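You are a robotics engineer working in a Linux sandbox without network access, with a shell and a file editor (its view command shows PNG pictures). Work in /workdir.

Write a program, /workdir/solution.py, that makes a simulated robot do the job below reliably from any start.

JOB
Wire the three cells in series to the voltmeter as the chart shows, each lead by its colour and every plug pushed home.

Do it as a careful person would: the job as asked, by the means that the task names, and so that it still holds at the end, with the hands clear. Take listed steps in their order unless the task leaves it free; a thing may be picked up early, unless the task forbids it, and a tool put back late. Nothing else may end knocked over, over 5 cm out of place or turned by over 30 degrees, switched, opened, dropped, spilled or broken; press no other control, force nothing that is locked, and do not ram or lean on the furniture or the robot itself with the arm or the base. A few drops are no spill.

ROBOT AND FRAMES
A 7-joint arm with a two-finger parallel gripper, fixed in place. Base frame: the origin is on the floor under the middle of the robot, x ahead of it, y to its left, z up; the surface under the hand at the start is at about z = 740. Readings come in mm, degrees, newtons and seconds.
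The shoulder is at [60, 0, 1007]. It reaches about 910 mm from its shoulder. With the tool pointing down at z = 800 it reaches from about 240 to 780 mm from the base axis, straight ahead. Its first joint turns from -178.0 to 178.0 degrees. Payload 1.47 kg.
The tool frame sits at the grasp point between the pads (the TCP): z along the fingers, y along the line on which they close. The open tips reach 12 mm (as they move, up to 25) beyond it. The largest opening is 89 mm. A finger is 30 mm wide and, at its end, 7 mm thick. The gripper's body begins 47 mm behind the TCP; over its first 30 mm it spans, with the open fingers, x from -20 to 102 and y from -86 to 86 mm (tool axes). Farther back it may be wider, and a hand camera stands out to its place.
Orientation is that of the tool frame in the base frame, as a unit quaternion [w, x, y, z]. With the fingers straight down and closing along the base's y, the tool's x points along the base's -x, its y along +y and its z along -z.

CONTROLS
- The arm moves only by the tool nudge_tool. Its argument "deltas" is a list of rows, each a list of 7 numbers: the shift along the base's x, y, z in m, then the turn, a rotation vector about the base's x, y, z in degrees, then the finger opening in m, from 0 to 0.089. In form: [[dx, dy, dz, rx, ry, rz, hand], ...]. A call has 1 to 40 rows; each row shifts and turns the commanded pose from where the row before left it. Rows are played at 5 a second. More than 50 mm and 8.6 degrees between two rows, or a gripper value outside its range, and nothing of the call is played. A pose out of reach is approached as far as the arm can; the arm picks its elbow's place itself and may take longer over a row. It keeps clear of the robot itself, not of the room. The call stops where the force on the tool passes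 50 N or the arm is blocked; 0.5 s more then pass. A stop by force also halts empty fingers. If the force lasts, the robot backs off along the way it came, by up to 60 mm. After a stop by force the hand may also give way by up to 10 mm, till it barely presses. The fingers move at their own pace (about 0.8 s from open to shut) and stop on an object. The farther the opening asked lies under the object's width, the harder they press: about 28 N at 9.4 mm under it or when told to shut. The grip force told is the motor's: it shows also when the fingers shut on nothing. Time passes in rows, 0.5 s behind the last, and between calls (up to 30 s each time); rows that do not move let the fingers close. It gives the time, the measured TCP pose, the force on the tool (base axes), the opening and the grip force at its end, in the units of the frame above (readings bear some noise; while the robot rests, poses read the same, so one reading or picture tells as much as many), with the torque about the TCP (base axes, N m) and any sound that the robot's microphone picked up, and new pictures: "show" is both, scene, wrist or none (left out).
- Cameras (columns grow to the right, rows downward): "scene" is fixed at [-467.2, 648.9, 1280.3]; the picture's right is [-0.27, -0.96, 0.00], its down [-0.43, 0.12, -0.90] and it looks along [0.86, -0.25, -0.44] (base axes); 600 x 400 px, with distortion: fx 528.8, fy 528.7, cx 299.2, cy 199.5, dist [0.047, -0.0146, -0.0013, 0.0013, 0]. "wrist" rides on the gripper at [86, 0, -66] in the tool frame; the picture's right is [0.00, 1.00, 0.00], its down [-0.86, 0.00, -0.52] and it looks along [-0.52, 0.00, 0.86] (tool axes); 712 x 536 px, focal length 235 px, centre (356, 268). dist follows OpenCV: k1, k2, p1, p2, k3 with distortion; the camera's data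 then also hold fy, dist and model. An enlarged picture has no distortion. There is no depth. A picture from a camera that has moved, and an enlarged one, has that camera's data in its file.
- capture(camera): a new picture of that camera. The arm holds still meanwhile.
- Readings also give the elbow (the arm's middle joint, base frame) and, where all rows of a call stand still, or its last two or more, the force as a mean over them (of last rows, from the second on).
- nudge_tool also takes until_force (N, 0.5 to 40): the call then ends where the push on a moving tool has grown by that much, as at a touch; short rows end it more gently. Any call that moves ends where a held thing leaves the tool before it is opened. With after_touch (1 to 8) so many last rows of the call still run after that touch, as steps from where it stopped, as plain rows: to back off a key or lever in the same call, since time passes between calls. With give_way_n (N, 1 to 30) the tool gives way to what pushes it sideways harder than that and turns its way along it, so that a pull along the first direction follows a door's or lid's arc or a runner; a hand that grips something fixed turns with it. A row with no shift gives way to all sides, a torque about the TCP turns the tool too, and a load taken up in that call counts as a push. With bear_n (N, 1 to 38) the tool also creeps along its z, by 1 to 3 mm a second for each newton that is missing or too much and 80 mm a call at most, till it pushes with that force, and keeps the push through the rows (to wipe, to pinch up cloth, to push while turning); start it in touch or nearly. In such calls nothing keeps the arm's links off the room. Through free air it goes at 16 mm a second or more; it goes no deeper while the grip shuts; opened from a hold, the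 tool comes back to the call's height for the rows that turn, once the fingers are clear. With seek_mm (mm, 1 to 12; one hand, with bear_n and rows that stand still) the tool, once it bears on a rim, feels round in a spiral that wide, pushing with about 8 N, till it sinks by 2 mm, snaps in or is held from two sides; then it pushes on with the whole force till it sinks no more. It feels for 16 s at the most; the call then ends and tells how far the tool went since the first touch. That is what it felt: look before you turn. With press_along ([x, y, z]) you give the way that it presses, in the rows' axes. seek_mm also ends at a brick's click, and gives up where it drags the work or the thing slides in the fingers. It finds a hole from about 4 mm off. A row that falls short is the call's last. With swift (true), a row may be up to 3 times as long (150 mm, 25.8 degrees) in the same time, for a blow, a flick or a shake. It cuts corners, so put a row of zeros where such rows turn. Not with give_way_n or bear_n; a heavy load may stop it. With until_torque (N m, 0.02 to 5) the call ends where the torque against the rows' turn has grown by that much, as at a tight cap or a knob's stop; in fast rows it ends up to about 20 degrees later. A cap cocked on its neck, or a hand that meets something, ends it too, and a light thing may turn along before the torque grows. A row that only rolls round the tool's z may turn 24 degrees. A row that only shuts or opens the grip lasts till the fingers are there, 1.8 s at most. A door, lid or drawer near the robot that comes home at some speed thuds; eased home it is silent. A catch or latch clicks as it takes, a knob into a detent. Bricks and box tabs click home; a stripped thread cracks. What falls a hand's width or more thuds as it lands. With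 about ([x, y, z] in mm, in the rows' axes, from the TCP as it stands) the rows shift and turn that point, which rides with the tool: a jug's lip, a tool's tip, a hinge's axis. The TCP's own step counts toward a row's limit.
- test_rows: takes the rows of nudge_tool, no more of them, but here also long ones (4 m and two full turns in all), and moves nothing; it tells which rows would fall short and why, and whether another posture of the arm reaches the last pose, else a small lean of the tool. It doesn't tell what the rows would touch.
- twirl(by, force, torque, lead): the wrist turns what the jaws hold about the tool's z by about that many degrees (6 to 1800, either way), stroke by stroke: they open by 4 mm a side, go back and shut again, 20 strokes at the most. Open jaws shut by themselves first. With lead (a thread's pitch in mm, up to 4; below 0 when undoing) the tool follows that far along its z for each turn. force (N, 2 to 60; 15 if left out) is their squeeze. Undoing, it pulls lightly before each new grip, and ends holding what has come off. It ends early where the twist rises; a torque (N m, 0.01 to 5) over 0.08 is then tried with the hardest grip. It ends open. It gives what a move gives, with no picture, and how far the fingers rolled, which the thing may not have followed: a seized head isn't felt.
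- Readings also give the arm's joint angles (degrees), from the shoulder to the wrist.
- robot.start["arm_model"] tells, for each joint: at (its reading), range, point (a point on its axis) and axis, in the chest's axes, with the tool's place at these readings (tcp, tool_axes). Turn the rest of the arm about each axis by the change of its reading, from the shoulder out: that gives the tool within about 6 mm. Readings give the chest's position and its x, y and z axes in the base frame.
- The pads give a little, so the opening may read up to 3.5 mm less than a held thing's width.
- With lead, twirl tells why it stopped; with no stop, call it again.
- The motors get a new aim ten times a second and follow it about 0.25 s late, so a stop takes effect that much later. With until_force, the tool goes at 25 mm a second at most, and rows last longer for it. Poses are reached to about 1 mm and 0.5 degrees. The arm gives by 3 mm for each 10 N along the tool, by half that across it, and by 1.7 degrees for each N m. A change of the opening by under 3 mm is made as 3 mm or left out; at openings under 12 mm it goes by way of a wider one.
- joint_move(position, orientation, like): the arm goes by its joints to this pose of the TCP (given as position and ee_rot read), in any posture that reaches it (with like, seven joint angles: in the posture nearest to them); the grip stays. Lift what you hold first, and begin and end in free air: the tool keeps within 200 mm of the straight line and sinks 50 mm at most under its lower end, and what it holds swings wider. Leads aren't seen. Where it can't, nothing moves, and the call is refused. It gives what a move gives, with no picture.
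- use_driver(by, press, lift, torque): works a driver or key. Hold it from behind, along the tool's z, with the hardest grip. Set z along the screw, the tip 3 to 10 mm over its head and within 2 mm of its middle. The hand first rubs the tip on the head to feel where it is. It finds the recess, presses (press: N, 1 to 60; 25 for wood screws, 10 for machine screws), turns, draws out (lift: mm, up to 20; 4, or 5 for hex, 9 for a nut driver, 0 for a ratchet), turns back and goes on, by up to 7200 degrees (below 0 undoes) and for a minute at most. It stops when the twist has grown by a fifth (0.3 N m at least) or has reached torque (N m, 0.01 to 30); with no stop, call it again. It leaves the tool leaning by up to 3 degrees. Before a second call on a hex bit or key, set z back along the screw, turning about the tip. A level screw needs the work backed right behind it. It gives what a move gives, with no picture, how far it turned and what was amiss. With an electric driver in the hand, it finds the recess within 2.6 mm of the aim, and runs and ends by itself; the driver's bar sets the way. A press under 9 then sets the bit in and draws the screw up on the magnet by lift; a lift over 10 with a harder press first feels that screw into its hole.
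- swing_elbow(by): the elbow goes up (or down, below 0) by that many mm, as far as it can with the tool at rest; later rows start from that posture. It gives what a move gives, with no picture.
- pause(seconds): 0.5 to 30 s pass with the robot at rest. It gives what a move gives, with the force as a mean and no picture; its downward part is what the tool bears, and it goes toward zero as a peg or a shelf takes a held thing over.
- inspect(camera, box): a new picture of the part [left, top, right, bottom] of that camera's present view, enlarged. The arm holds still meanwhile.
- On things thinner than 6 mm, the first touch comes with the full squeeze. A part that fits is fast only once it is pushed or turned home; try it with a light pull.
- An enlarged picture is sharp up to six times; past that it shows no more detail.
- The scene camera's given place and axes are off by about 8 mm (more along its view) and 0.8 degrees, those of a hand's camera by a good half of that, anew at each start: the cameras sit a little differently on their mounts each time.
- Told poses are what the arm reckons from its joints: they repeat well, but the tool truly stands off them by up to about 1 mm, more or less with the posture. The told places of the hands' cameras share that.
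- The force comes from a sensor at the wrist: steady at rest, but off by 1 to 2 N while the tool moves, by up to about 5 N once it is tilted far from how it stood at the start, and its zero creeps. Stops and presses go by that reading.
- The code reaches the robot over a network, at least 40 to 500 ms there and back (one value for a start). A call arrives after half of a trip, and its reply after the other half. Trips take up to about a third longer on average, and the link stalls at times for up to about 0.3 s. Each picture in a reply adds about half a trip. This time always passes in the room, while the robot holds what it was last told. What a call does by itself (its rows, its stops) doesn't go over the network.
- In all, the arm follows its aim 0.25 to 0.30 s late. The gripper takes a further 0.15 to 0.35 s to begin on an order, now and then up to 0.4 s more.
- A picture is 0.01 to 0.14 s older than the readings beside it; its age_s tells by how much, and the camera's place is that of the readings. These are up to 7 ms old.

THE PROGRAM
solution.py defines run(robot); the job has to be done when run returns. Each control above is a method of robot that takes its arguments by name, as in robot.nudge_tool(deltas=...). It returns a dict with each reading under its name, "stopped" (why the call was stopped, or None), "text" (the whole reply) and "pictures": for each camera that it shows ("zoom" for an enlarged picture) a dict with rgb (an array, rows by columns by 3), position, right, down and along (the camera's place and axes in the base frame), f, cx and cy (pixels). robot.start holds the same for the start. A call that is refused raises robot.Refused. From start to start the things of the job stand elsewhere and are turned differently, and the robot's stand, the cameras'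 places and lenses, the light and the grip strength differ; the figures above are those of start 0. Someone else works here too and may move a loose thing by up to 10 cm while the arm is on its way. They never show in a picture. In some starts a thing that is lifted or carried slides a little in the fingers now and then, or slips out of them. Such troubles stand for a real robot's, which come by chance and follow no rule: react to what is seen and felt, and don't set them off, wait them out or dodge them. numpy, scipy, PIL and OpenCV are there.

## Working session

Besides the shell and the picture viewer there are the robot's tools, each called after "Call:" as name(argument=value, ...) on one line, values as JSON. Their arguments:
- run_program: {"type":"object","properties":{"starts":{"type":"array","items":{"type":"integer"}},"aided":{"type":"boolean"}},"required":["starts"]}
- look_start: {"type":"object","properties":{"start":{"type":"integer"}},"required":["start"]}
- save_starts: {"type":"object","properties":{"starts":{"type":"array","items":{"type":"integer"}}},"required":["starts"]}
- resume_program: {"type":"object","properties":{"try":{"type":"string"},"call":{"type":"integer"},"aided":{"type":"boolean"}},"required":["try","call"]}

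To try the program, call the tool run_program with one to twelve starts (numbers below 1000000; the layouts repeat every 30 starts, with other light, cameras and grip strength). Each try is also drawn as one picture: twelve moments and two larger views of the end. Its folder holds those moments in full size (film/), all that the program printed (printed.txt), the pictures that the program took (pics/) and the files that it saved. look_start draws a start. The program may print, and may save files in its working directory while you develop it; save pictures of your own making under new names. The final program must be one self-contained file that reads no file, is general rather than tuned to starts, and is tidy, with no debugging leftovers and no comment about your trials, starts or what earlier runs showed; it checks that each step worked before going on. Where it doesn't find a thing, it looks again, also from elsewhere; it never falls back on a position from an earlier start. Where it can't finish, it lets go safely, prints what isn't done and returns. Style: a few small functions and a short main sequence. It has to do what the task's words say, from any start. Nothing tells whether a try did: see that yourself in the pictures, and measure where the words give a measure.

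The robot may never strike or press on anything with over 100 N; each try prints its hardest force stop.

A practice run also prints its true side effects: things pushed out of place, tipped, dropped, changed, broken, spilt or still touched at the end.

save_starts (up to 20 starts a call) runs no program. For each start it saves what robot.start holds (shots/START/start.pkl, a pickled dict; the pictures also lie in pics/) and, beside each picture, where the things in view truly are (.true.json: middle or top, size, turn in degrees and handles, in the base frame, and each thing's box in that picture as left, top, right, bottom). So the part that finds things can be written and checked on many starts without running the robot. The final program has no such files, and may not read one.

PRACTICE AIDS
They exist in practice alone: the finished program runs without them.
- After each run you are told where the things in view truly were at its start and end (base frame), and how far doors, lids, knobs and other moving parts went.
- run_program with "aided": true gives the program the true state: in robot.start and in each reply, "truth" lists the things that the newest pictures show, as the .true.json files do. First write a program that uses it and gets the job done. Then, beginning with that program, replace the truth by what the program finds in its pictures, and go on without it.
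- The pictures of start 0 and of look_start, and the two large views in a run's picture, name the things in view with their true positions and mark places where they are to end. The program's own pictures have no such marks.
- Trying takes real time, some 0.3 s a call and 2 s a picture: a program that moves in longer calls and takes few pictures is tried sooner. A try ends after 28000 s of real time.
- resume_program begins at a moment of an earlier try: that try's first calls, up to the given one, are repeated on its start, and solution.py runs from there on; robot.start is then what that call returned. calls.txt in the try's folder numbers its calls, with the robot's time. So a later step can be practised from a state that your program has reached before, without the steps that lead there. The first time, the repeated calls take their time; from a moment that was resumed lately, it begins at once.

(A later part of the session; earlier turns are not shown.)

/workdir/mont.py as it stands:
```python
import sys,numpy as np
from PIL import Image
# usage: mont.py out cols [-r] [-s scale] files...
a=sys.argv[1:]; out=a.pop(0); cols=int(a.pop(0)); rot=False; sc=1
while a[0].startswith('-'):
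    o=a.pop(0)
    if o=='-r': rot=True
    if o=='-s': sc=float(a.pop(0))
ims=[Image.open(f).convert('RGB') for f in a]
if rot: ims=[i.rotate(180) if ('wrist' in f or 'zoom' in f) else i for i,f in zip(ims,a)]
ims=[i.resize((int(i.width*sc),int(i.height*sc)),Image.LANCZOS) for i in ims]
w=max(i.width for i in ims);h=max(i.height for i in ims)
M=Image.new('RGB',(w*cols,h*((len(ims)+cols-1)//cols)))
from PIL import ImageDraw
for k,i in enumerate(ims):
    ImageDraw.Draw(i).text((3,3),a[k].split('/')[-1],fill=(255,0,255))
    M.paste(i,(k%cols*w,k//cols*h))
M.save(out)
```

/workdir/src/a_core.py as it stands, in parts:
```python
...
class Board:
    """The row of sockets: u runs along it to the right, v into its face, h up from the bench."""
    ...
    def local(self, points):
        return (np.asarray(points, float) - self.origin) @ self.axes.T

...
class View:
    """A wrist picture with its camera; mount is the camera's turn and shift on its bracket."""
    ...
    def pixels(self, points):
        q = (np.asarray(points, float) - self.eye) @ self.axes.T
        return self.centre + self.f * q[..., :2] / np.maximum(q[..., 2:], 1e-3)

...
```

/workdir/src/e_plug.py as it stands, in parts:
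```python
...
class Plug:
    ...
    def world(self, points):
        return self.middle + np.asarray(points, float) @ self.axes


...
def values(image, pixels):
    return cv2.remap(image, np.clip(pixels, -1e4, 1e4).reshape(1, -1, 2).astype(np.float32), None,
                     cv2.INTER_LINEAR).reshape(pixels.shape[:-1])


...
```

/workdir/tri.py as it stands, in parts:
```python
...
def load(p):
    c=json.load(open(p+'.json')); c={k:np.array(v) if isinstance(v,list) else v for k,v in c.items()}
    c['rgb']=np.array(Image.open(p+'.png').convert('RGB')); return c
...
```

View /workdir/v/all0.png

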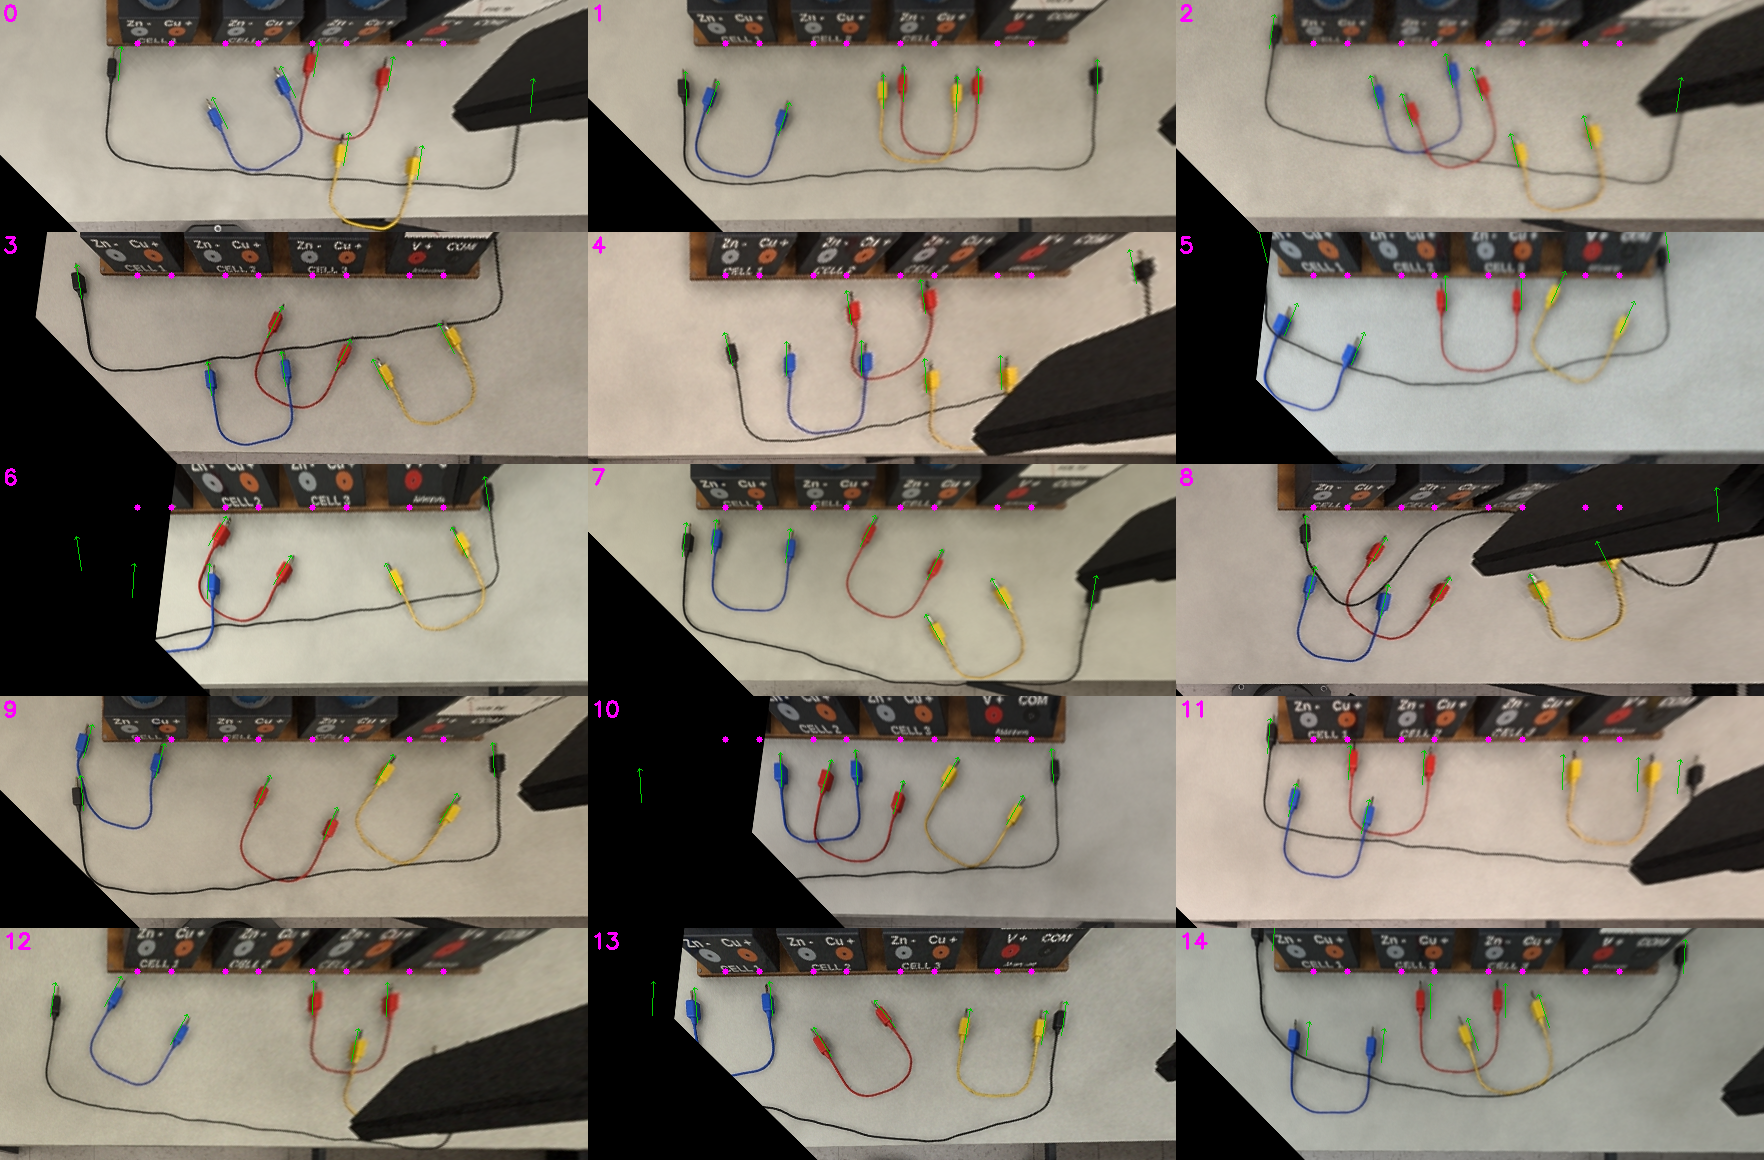

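View /workdir/v/all1.png

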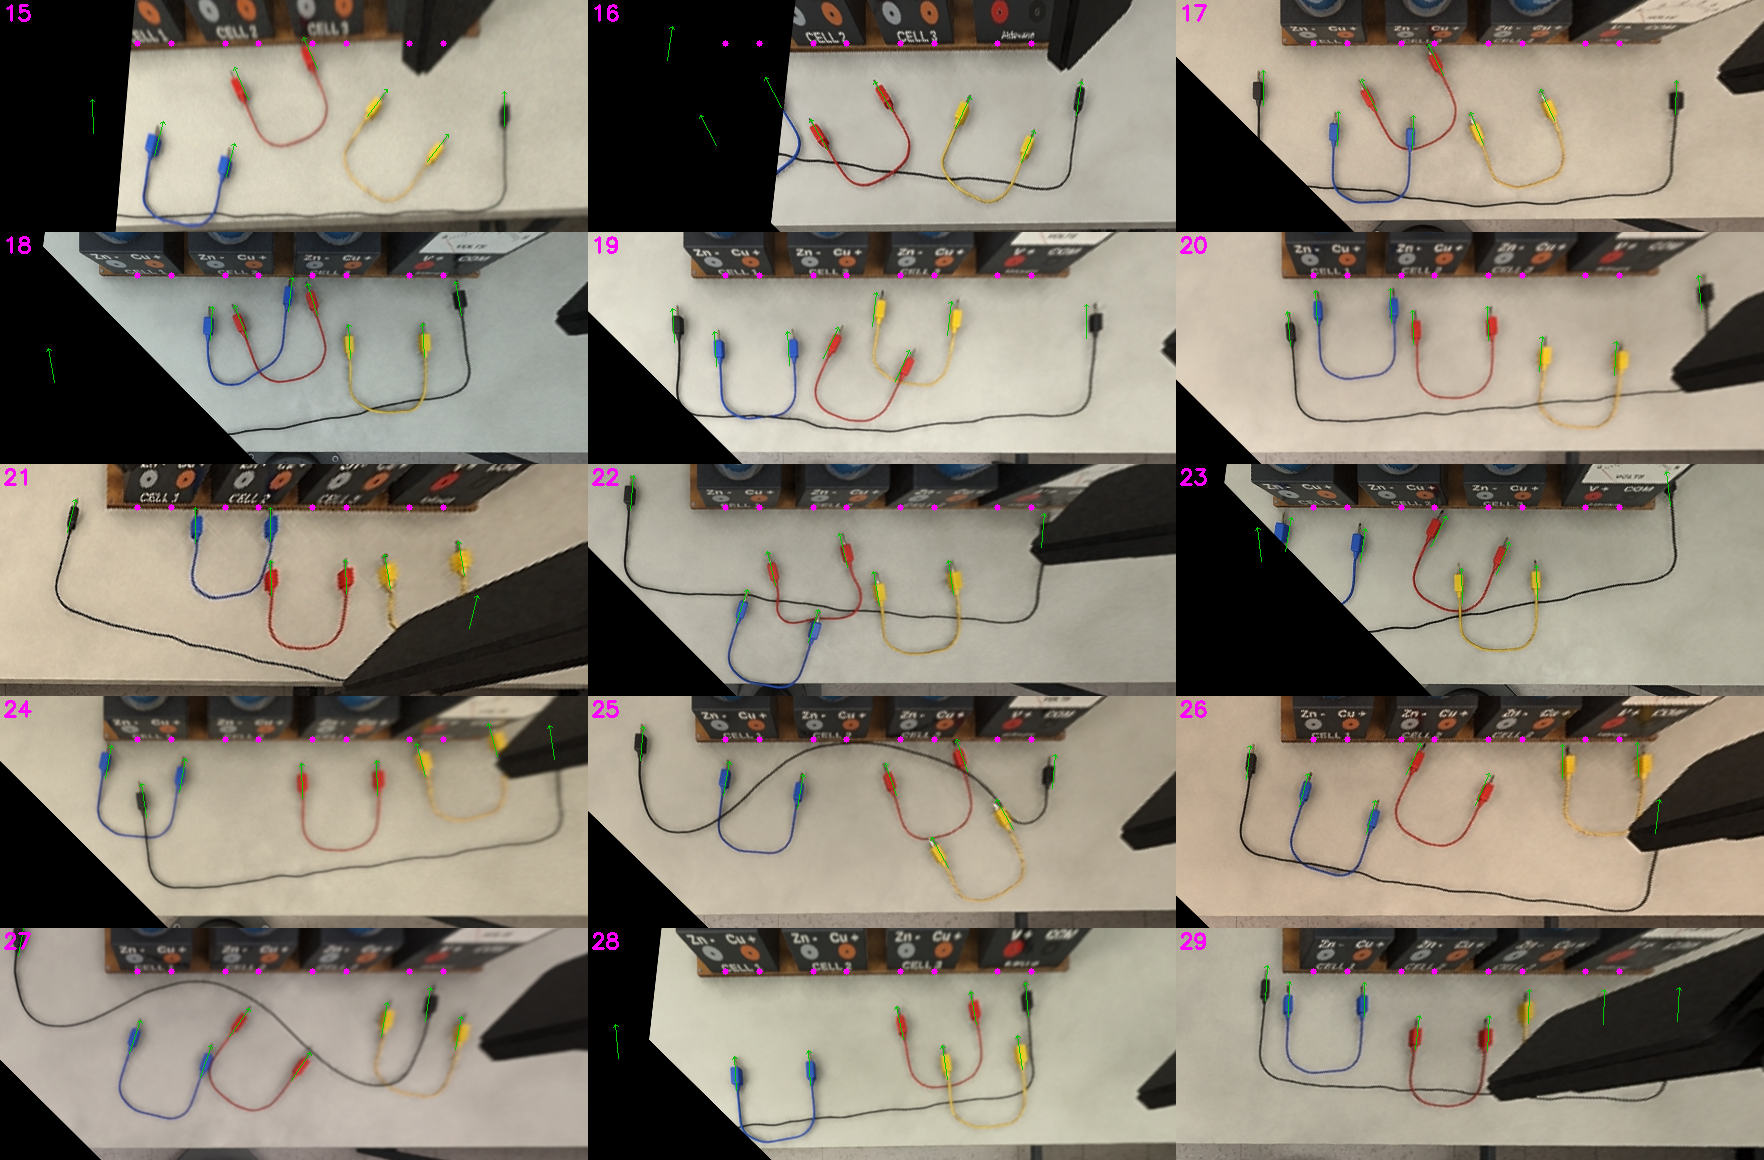

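```bash
cd /workdir; for r in 005 006 007; do echo == $r; cut -c1-250 runs/${r}_start0/printed.txt | sed 's/J=\[[^]]*\]//; s/ p=\[[^]]*\]//' | head -28; ls runs/${r}_start0/pics | grep png | tr '\n' ' '; done; cat > t_blk.py <<'E'
import pickle,json
for f in ('a_core',): exec(open(f'src/{f}.py').read())
B=pickle.load(open('boards.pkl','rb'))
for s in range(30):
    b=Board(*B[s])
    T={tuple(t['centre']):t for t in json.load(open(f'shots/{s}/pics/000_scene.true.json'))['things']+json.load(open(f'shots/{s}/pics/000_wrist.true.json'))['things'] if 'black banana' in t['name']}
    print(s,[(b.local(t['centre'])[:2].round().astype(int).tolist(),int(np.hypot(t['centre'][0]-60,t['centre'][1]))) for t in T.values()],end='; ')
E
python3 t_blk.py
```

```text
== 005
 t=2.4 err=[-0.5  1.1  0.4] rot=[-0.2  0.2  0.4] F=[-0.2, 0.0, 0.0] T=[0.01, -0.02, 0.0] o=13.5 g=0.1  stop=None []
 t=3.9 err=[0.  0.4 0.2] rot=[-0.   0.1  0.2] F=[-0.9, -0.2, -0.1] T=[0.04, -0.15, 0.0] o=13.5 g=0.2  stop=None []
touch14 t=6.0 err=[ 0.   0.7 11. ] rot=[-0.   0.1  0.2] F=[-0.4, -0.5, 0.5] T=[0.05, -0.04, 0.0] o=13.5 g=0.1  stop=stopped in row 7: the force on the tool changed by as much as wa
 t=7.4 err=[-0.2 -0.5  0.1] rot=[0. 0. 0.] F=[-0.3, -0.2, -0.1] T=[0.03, -0.05, 0.01] o=39.5 g=0.0  stop=None []
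touch40 t=10.2 err=[-0.3  0.6 15. ] rot=[0. 0. 0.] F=[-0.1, -0.3, 0.4] T=[0.02, -0.01, 0.01] o=39.5 g=0.1  stop=stopped in row 11: the force on the tool changed by as much as was a
 t=11.1 err=[-0.3 -0.5 -0.6] rot=[-0.1  0.1  0. ] F=[-0.1, -0.2, -0.2] T=[0.03, -0.03, 0.0] o=39.5 g=0.1  stop=None []
zero t=11.9 err=[-0.1 -0.2 -0.2] rot=[0. 0. 0.] F=[-0.1, -0.4, -0.2] T=[0.05, -0.02, 0.01] o=39.5 g=0.0  stop=None ['mean force: [-0.15, -0.21, -0.12]']
zero t=12.8 err=[-0.1 -0.2 -0.3] rot=[0. 0. 0.] F=[-0.1, -0.3, -0.1] T=[0.04, -0.01, 0.0] o=39.5 g=0.1  stop=None ['mean force: [-0.16, -0.21, -0.1]']
zero t=13.7 err=[-0.1 -0.2 -0.3] rot=[0. 0. 0.] F=[-0.2, -0.1, -0.1] T=[0.02, -0.04, 0.0] o=39.5 g=0.1  stop=None ['mean force: [-0.13, -0.22, -0.1]']
small t=14.6 err=[-0.6 -0.2 -0.3] rot=[0. 0. 0.] F=[-0.1, -0.4, -0.1] T=[0.05, -0.02, 0.0] o=39.5 g=0.0  stop=None []
small t=15.5 err=[ 0.1 -0.6 -0.1] rot=[0. 0. 0.] F=[-0.2, -0.3, 0.0] T=[0.04, -0.03, 0.0] o=39.5 g=0.1  stop=None []
small t=16.4 err=[-0.6 -0.6 -0.2] rot=[0. 0. 0.] F=[-0.2, -0.1, -0.1] T=[0.02, -0.04, 0.0] o=39.5 g=0.1  stop=None []
small t=17.3 err=[ 0.3  0.2 -0.1] rot=[0. 0. 0.] F=[0.0, -0.1, 0.0] T=[0.01, -0.01, 0.0] o=39.5 g=0.0  stop=None []
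small t=18.2 err=[ 0.1 -0.5 -0.3] rot=[0. 0. 0.] F=[0.0, 0.0, -0.2] T=[-0.01, -0.01, 0.0] o=39.5 g=0.0  stop=None []
small t=19.1 err=[ 0.2 -0.4  0. ] rot=[0. 0. 0.] F=[0.1, 0.0, -0.2] T=[0.01, 0.02, 0.0] o=39.5 g=0.1  stop=None []
 t=20.4 err=[ 0.  -0.4 -0.4] rot=[0. 0. 0.] F=[-0.1, 0.1, -0.3] T=[-0.01, -0.03, 0.0] o=39.5 g=0.1  stop=None []
 t=21.9 err=[-0.2 -1.  -0.3] rot=[ 0.1 -0.3  0. ] F=[0.5, -0.5, 0.1] T=[0.06, 0.09, 0.02] o=39.5 g=0.0  stop=None []
 t=23.3 err=[-0.3  0.2  2.5] rot=[ 0.  -0.2 -0.1] F=[-1.0, -1.6, 5.2] T=[-0.03, 0.15, 0.03] o=39.5 g=0.6  stop=None []
 t=25.3 err=[-0.4  0.4  3.3] rot=[ 0.3 -0.   0.1] F=[-1.1, -1.6, 8.8] T=[-0.11, 0.03, 0.01] o=14.0 g=27.0  stop=None ['mean force: [-0.83, -1.77, 7.61]']
 t=26.9 err=[ 0.3 -1.1 -0.4] rot=[ 0.2  0.1 -0. ] F=[0.0, -0.1, 0.1] T=[0.01, 0.01, 0.01] o=14.0 g=27.9  stop=None []
    yellow banana plug [346.0, 304.0, 747.0] -55.0 90
    yellow banana plug [414.0, 205.0, 747.0] -55.0 90
    blue banana plug [245.0, 486.0, 803.0] -20.0 90
    blue banana plug [357.0, 446.0, 747.0] -20.0 90
    red banana plug [414.0, 438.0, 747.0] -56.0 90
    red banana plug [482.0, 339.0, 747.0] -56.0 90
    black banana plug [188.0, 657.0, 747.0] -50.0 90
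    black banana plug [616.0, 154.0, 747.0] -50.0 90
000_scene.png 000_wrist.png 020_wrist.png 022_zoom.png 023_wrist.png 024_zoom.png 025_scene.png 025_wrist.png 026_zoom.png 027_scene.png 027_wrist.png 028_zoom.png 029_scene.png 029_wrist.png 030_zoom.png 031_zoom.png == 006
 t=30.1 err=[ 0.1 -1.   0.3] rot=[-0.1 -0.  -0. ] F=[0.0, -0.6, -0.3] T=[0.1, 0.01, 0.01] o=14.0 g=28.0  stop=None []
 t=31.5 err=[ 0.5 -0.2  0.2] rot=[-0.1 -0.  -0. ] F=[0.4, -0.3, -0.1] T=[0.04, 0.07, 0.02] o=14.0 g=27.6  stop=None []
    yellow banana plug [346.0, 304.0, 747.0] -55.0 90
    yellow banana plug [414.0, 205.0, 747.0] -55.0 90
    blue banana plug [350.0, 486.0, 786.0] -44.0 90
    blue banana plug [357.0, 446.0, 747.0] -17.0 90
    red banana plug [414.0, 438.0, 747.0] -56.0 90
    red banana plug [482.0, 339.0, 747.0] -56.0 90
    black banana plug [188.0, 657.0, 747.0] -50.0 90
    black banana plug [616.0, 154.0, 747.0] -50.0 90
in 10.2 t=32.8 err=[0.8 0.1 0.3] rot=[-0.1 -0.  -0. ] F=[0.1, -0.4, -0.3] T=[0.07, 0.03, 0.01] o=14.0 g=27.4  stop=None []
     depth 12.653644139200033 Fn -0.21520925323168755 0.35168875063535854 -0.3
in 12.7 t=33.6 err=[ 0.8 -0.5  0.4] rot=[-0.1 -0.  -0. ] F=[0.1, -0.4, -0.1] T=[0.07, 0.02, 0.02] o=14.0 g=28.4  stop=None []
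     depth 14.205517468543121 Fn -0.21520925323168755 0.35168875063535854 -0.1
in 14.2 t=34.5 err=[1.3 0.3 0.7] rot=[-0.1 -0.   0.1] F=[-0.1, -0.2, 0.0] T=[0.03, 0.0, 0.01] o=14.0 g=28.1  stop=None []
     depth 17.10639605885209 Fn -0.2127410162608214 0.06885680794455203 0.0
in 17.1 t=35.7 err=[ 1.1 -0.3  0.5] rot=[-0.1 -0.  -0. ] F=[0.4, -0.4, 0.0] T=[0.06, 0.08, 0.02] o=14.0 g=27.6  stop=None []
     depth 18.51808753533522 Fn -0.004936473941732294 0.565663885381613 0.0
in 18.5 t=36.6 err=[ 1.2 -0.4  0.1] rot=[-0.2  0.1  0.1] F=[0.3, -0.4, -0.2] T=[0.06, 0.05, 0.02] o=14.0 g=27.6  stop=None []
     depth 20.568002060600875 Fn -0.07502740037171737 0.4943388404661948 -0.2
in 20.6 t=37.5 err=[ 0.4 -1.   0.1] rot=[-0.2  0.1  0.1] F=[-0.4, -0.6, -0.2] T=[0.06, 0.03, 0.02] o=14.0 g=27.9  stop=None []
     depth 21.559147978504114 Fn -0.7083139752124493 0.13524537891823787 -0.2
in 21.6 t=38.6 err=[-0.9 -2.4 -0.1] rot=[-0.3  0.1  0.1] F=[-3.3, -3.8, 0.2] T=[-0.01, 0.1, 0.01] o=14.0 g=28.1  stop=None []
     depth 21.629238904934112 Fn -5.0233522789753975 0.3097287221306342 0.2
in 21.6 t=39.5 err=[-2.2 -3.7  0.1] rot=[-0.5  0.3  0.1] F=[-6.5, -7.9, 2.3] T=[-0.05, 0.12, -0.01] o=14.0 g=28.3  stop=None []
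     depth 21.770654876279508 Fn -10.190588766267066 0.9010552684666421 2.3
in 21.8 t=40.4 err=[-3.6 -5.1  0.2] rot=[-0.7  0.5 -0.1] F=[-9.8, -13.1, 4.7] T=[-0.02, 0.08, -0.06] o=14.0 g=27.8  stop=None []
     depth 21.841979921194945 Fn -16.212491674058317 2.1920569606170663 4.7
031_scene.png 031_wrist.png 033_wrist.png 034_zoom.png 039_zoom.png 043_zoom.png 055_scene.png 055_wrist.png 056_zoom.png 058_scene.png 058_wrist.png 059_zoom.png 060_scene.png 060_wrist.png 061_zoom.png == 007
--- 1,0 before pos n19.2 u1.6 z0.6 cmd n19.0 F n-0.2 u0.5 z-0.2  []
   after pos n21.7 u2.1 z-0.2 cmd n21.7 F n-0.4 u0.4 z0.0 stopped in row 4: th []
--- 2,0 before pos n18.9 u1.6 z0.1 cmd n19.0 F n-0.4 u0.4 z-0.3  []
   after pos n21.7 u2.0 z-0.2 cmd n21.7 F n-0.6 u0.3 z0.2 stopped in row 4: th []
--- 3,0 before pos n19.1 u3.1 z0.9 cmd n19.0 F n-0.4 u0.3 z0.0  []
   after pos n23.7 u4.0 z0.2 cmd n23.7 F n-0.2 u2.5 z-0.4 stopped in row 4: th []
--- 4.5,0 before pos n18.7 u3.6 z1.2 cmd n19.0 F n-0.5 u0.5 z-0.4  []
   after pos n24.9 u4.1 z0.2 cmd n26.0 F n-0.2 u1.9 z-1.1  []
--- 5.5,0 before pos n17.9 u4.0 z1.0 cmd n19.0 F n-0.2 u0.4 z-0.2  []
   after pos n25.1 u4.7 z0.3 cmd n26.0 F n-0.4 u-0.3 z-1.1  []
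--- 6.5,0 before pos n18.0 u5.3 z1.4 cmd n19.0 F n-0.0 u0.3 z0.0  []
   after pos n24.4 u4.9 z0.1 cmd n26.0 F n-0.9 u-2.2 z-3.2  []
--- 3.7,3 before pos n17.7 u2.6 z4.0 cmd n19.0 F n-0.4 u0.5 z-0.3  []
   after pos n21.7 u2.8 z3.8 cmd n21.7 F n-1.6 u0.7 z0.1 stopped in row 4: th []
--- 3.7,2 before pos n19.0 u3.9 z2.4 cmd n19.0 F n-0.1 u0.4 z-0.4  []
   after pos n25.4 u4.2 z0.4 cmd n26.0 F n-1.6 u1.8 z-2.7  []
--- 3.7,1 before pos n18.8 u3.4 z1.1 cmd n19.0 F n-0.3 u0.1 z-0.1  []
   after pos n25.2 u4.3 z0.7 cmd n26.0 F n-0.5 u0.9 z-1.4  []
--- 3.7,-1 before pos n18.5 u3.6 z-0.5 cmd n19.0 F n-0.4 u0.3 z-0.3  []
   after pos n22.4 u3.7 z-1.2 cmd n22.4 F n-0.6 u0.5 z0.1 stopped in row 4: th []
--- 3.7,-2 before pos n18.9 u3.4 z-2.0 cmd n19.0 F n-0.4 u0.3 z0.0  []
   after pos n21.6 u3.9 z-2.2 cmd n21.6 F n-0.1 u0.1 z-0.2 stopped in row 4: th []
--- 3.7,-3 before pos n18.7 u3.6 z-2.9 cmd n19.0 F n-0.4 u0.3 z-0.2  []
   after pos n21.7 u3.5 z-3.4 cmd n21.7 F n-0.6 u0.3 z-0.1 stopped in row 4: th []
--- 3.7,-4 before pos n19.0 u3.8 z-2.9 cmd n19.0 F n-0.6 u0.3 z-0.4  []
   after pos n21.6 u3.7 z-3.4 cmd n21.6 F n-1.3 u0.2 z0.0 stopped in row 4: th []
in pos n19.3 u4.5 z0.0 cmd n19.0 F n-0.6 u0.1 z-0.3  []
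in pos n21.3 u3.3 z0.0 cmd n21.0 F n-0.4 u0.5 z-0.3  []
032_scene.png 032_wrist.png 099_zoom.png 103_zoom.png 109_zoom.png 120_scene.png 120_wrist.png 121_zoom.png 130_scene.png 130_wrist.png 131_zoom.png 132_scene.png 132_wrist.png 133_zoom.png 0 [([-28, -32], 669), ([631, -83], 576)]; 1 [([-63, -72], 644), ([595, -52], 689)]; 2 [([-67, 19], 700), ([585, -81], 693)]; 3 [([-93, -9], 657)]; 4 [([5, -117], 565), ([652, 15], 777)]; 5 [([-80, 48], 771), ([566, 49], 729)]; 6 [([-93, -73], 584), ([560, 23], 718)]; 7 [([-66, -51], 679), ([589, -135], 588)]; 8 [([-11, -40], 537), ([647, 5], 722)]; 9 [([-89, -85], 585), ([569, -31], 580)]; 10 [([-136, -73], 608), ([524, -41], 554)]; 11 [([-71, 6], 697), ([585, -59], 714)]; 12 [([-135, -44], 619)]; 13 [([-116, -42], 611), ([541, -75], 548)]; 14 [([-65, 62], 766), ([594, 24], 756)]; 15 [([-72, -116], 564), ([587, -105], 678)]; 16 [([-89, 0], 724), ([565, -87], 645)]; 17 [([-80, -71], 636), ([580, -86], 578)]; 18 [([-138, -144], 643), ([514, -37], 584)]; 19 [([-83, -79], 573), ([577, -73], 658)]; 20 [([-40, -85], 638), ([618, -27], 697)]; 21 [([-105, -14], 758), ([537, -167], 514)]; 22 [([-149, 24], 649), ([508, -36], 602)]; 23 [([-86, -58], 577), ([568, 31], 672)]; 24 [([10, -97], 542), ([663, -5], 726)]; 25 [([-134, -6], 736), ([526, -50], 651)]; 26 [([-104, -37], 632), ([550, -123], 492)]; 27 [([-186, 53], 757), ([465, -53], 522)]; 28 [([-174, -112], 600), ([482, -44], 617)]; 29 [([-76, -18], 627), ([584, -53], 567)]; 
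```

```bash
cd /workdir; tail -n +29 runs/007_start0/printed.txt | cut -c1-200 | head -30; python3 mont.py v/a.png 3 -r -s 0.8 runs/005_start0/pics/{023_wrist,024_zoom,026_zoom,028_zoom,030_zoom}.png runs/006_start0/pics/{034_zoom,039_zoom}.png runs/007_start0/pics/{121_zoom,131_zoom}.png
```

```text
in pos n23.2 u3.8 z0.2 cmd n23.0 F n-0.8 u0.3 z-0.3  []
in pos n25.5 u4.4 z0.6 cmd n25.0 F n-1.1 u1.3 z0.4  []
in pos n26.2 u4.4 z0.6 cmd n27.0 F n-3.5 u1.7 z1.6  []
in pos n27.5 u4.3 z0.6 cmd n29.0 F n-5.1 u2.4 z2.4  []
in pos n28.5 u4.1 z0.6 cmd n31.0 F n-6.9 u2.6 z2.9  []
in pos n32.4 u4.3 z0.7 cmd n33.0 F n-3.2 u1.9 z1.6  []
in pos n32.7 u4.3 z0.7 cmd n35.0 F n-5.4 u1.8 z2.7  []
in pos n33.7 u4.5 z0.7 cmd n37.0 F n-9.1 u2.4 z4.5  []
in pos n34.6 u4.3 z0.7 cmd n39.0 F n-11.4 u3.2 z5.4  []
in pos n35.4 u4.2 z0.8 cmd n41.0 F n-14.6 u3.4 z6.3  []
in pos n39.4 u4.3 z0.4 cmd n43.0 F n-9.3 u2.7 z4.8  ['heard: snap']
in pos n39.5 u4.2 z0.5 cmd n45.0 F n-13.4 u3.3 z5.8  []
in pos n39.5 u4.2 z0.5 cmd n47.0 F n-16.5 u3.6 z7.0  []
in pos n39.6 u4.3 z0.5 cmd n49.0 F n-22.2 u4.5 z9.3  []
in pos n39.6 u4.2 z0.4 cmd n51.0 F n-27.9 u5.3 z11.8  []
in pos n39.8 u4.2 z0.4 cmd n53.0 F n-35.0 u6.9 z11.4  []
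    yellow banana plug [346.0, 304.0, 747.0] -55.0 90
    yellow banana plug [414.0, 205.0, 747.0] -55.0 90
    blue banana plug [373.0, 505.0, 786.0] -45.0 89
    blue banana plug [358.0, 446.0, 747.0] -15.0 90
    red banana plug [414.0, 438.0, 747.0] -56.0 90
    red banana plug [482.0, 339.0, 747.0] -56.0 90
    black banana plug [188.0, 657.0, 747.0] -50.0 90
    black banana plug [616.0, 154.0, 747.0] -50.0 90
out pos n40.4 u4.0 z0.4 cmd n51.0 F n-29.1 u5.9 z9.5  []
out pos n40.3 u4.1 z0.3 cmd n49.0 F n-23.1 u5.0 z7.4  []
out pos n40.3 u4.1 z0.3 cmd n47.0 F n-16.8 u4.0 z6.8  []
out pos n40.3 u4.1 z0.3 cmd n45.0 F n-11.3 u2.9 z4.8  []
out pos n40.3 u4.1 z0.3 cmd n43.0 F n-7.9 u3.0 z3.2  []
out pos n40.2 u4.1 z0.1 cmd n41.0 F n-2.4 u1.9 z0.6  []
```

View /workdir/v/a.png

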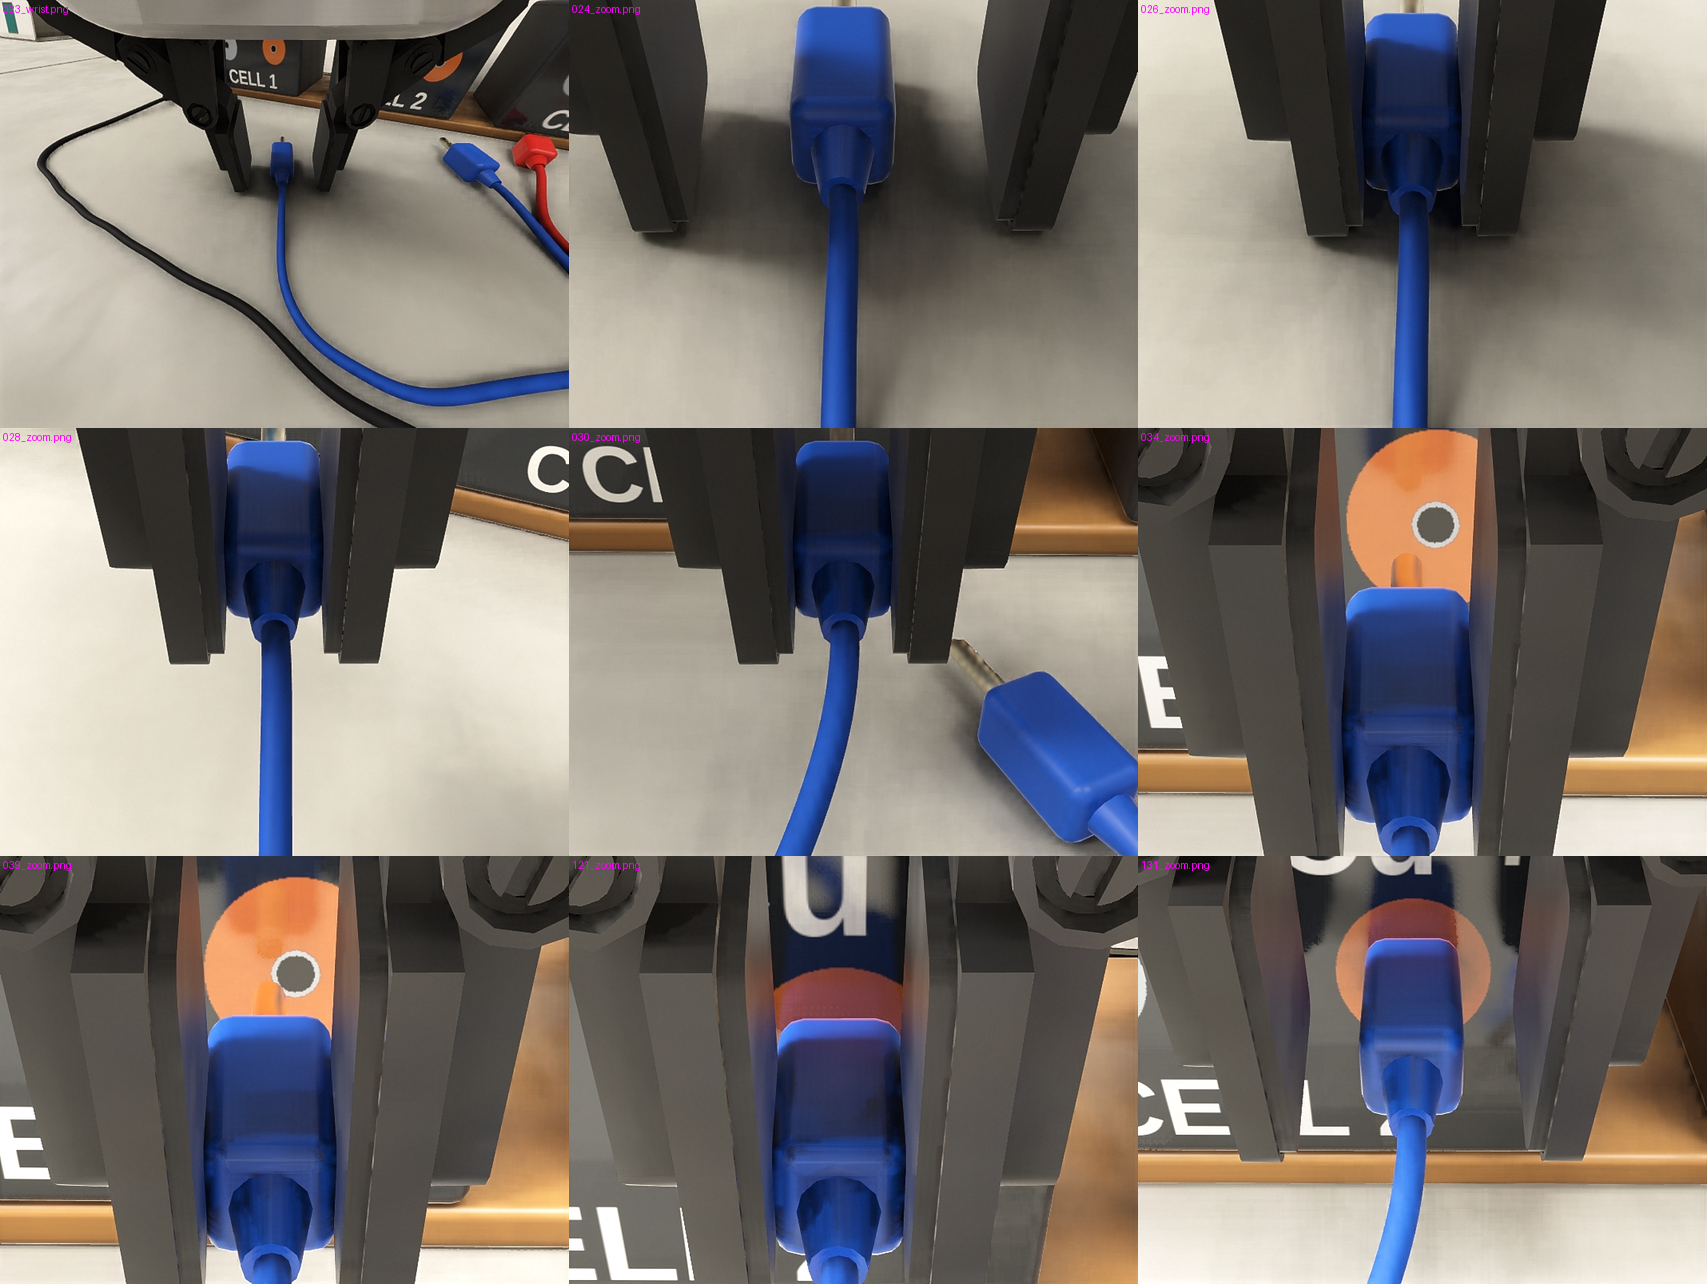

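```bash
cd /workdir; cat > t_box.py <<'E'
import pickle,itertools
for f in ('a_core','b_board','c_arm','d_cal'): exec(open(f'src/{f}.py').read())
from PIL import Image
cal=pickle.load(open('cal.pkl','rb'))
BOX=[((-52,547),(-3,110),(0,8))]+[((u-25,u+79),(0,100),(8,76)) for u in (0,140,280)]+[((u-12,u+66),(12,90),(76,175)) for u in (0,140,280)]+[((402,522),(0,100),(8,160))]
s=17
log,b0=pickle.load(open(f'runs/010_start{s}/log.pkl','rb')); P={t:p for t,p,r in log}; R={t:r for t,p,r in log}
b=Board(*cal[s][0]); m=cal[s][1]; ims=[]
for t in 'CEFG':
    v=View(P[t],m); im=cv2.resize(v.picture['rgb'],None,fx=2,fy=2,interpolation=cv2.INTER_CUBIC)
    im=(255*(im/255)**0.6).astype(np.uint8)
    for bx in BOX:
        C=np.array(list(itertools.product(*bx))); px=v.pixels(b.world(C))*2+0.5
        for i in range(8):
            for j in range(i):
                if (C[i]!=C[j]).sum()==1: cv2.line(im,tuple(px[i].astype(int).tolist()),tuple(px[j].astype(int).tolist()),(0,255,0),1)
    if t=='G':
        w,x,y,z=R[t]['ee_rot']; A=Rotation.from_quat([x,y,z,w]).as_matrix()
        for p in [(15,18,26),(15,18,8),(15,26,5),(10,30,-10),(10,40,-20),(10,50,-30),(10,50,-40)]:
            for sg in (1,-1):
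                q=v.pixels(np.array(R[t]['position'])+A@(np.array(p)*[1,sg,1]))*2+0.5; cv2.circle(im,tuple(q.astype(int).tolist()),3,(255,0,255),-1)
    ims.append(im[::-1,::-1][100:800,250:1150])
Image.fromarray(np.vstack([np.hstack(ims[:2]),np.hstack(ims[2:])])).save('v/a.png')
E
python3 t_box.py
```

```text
(no output)
```

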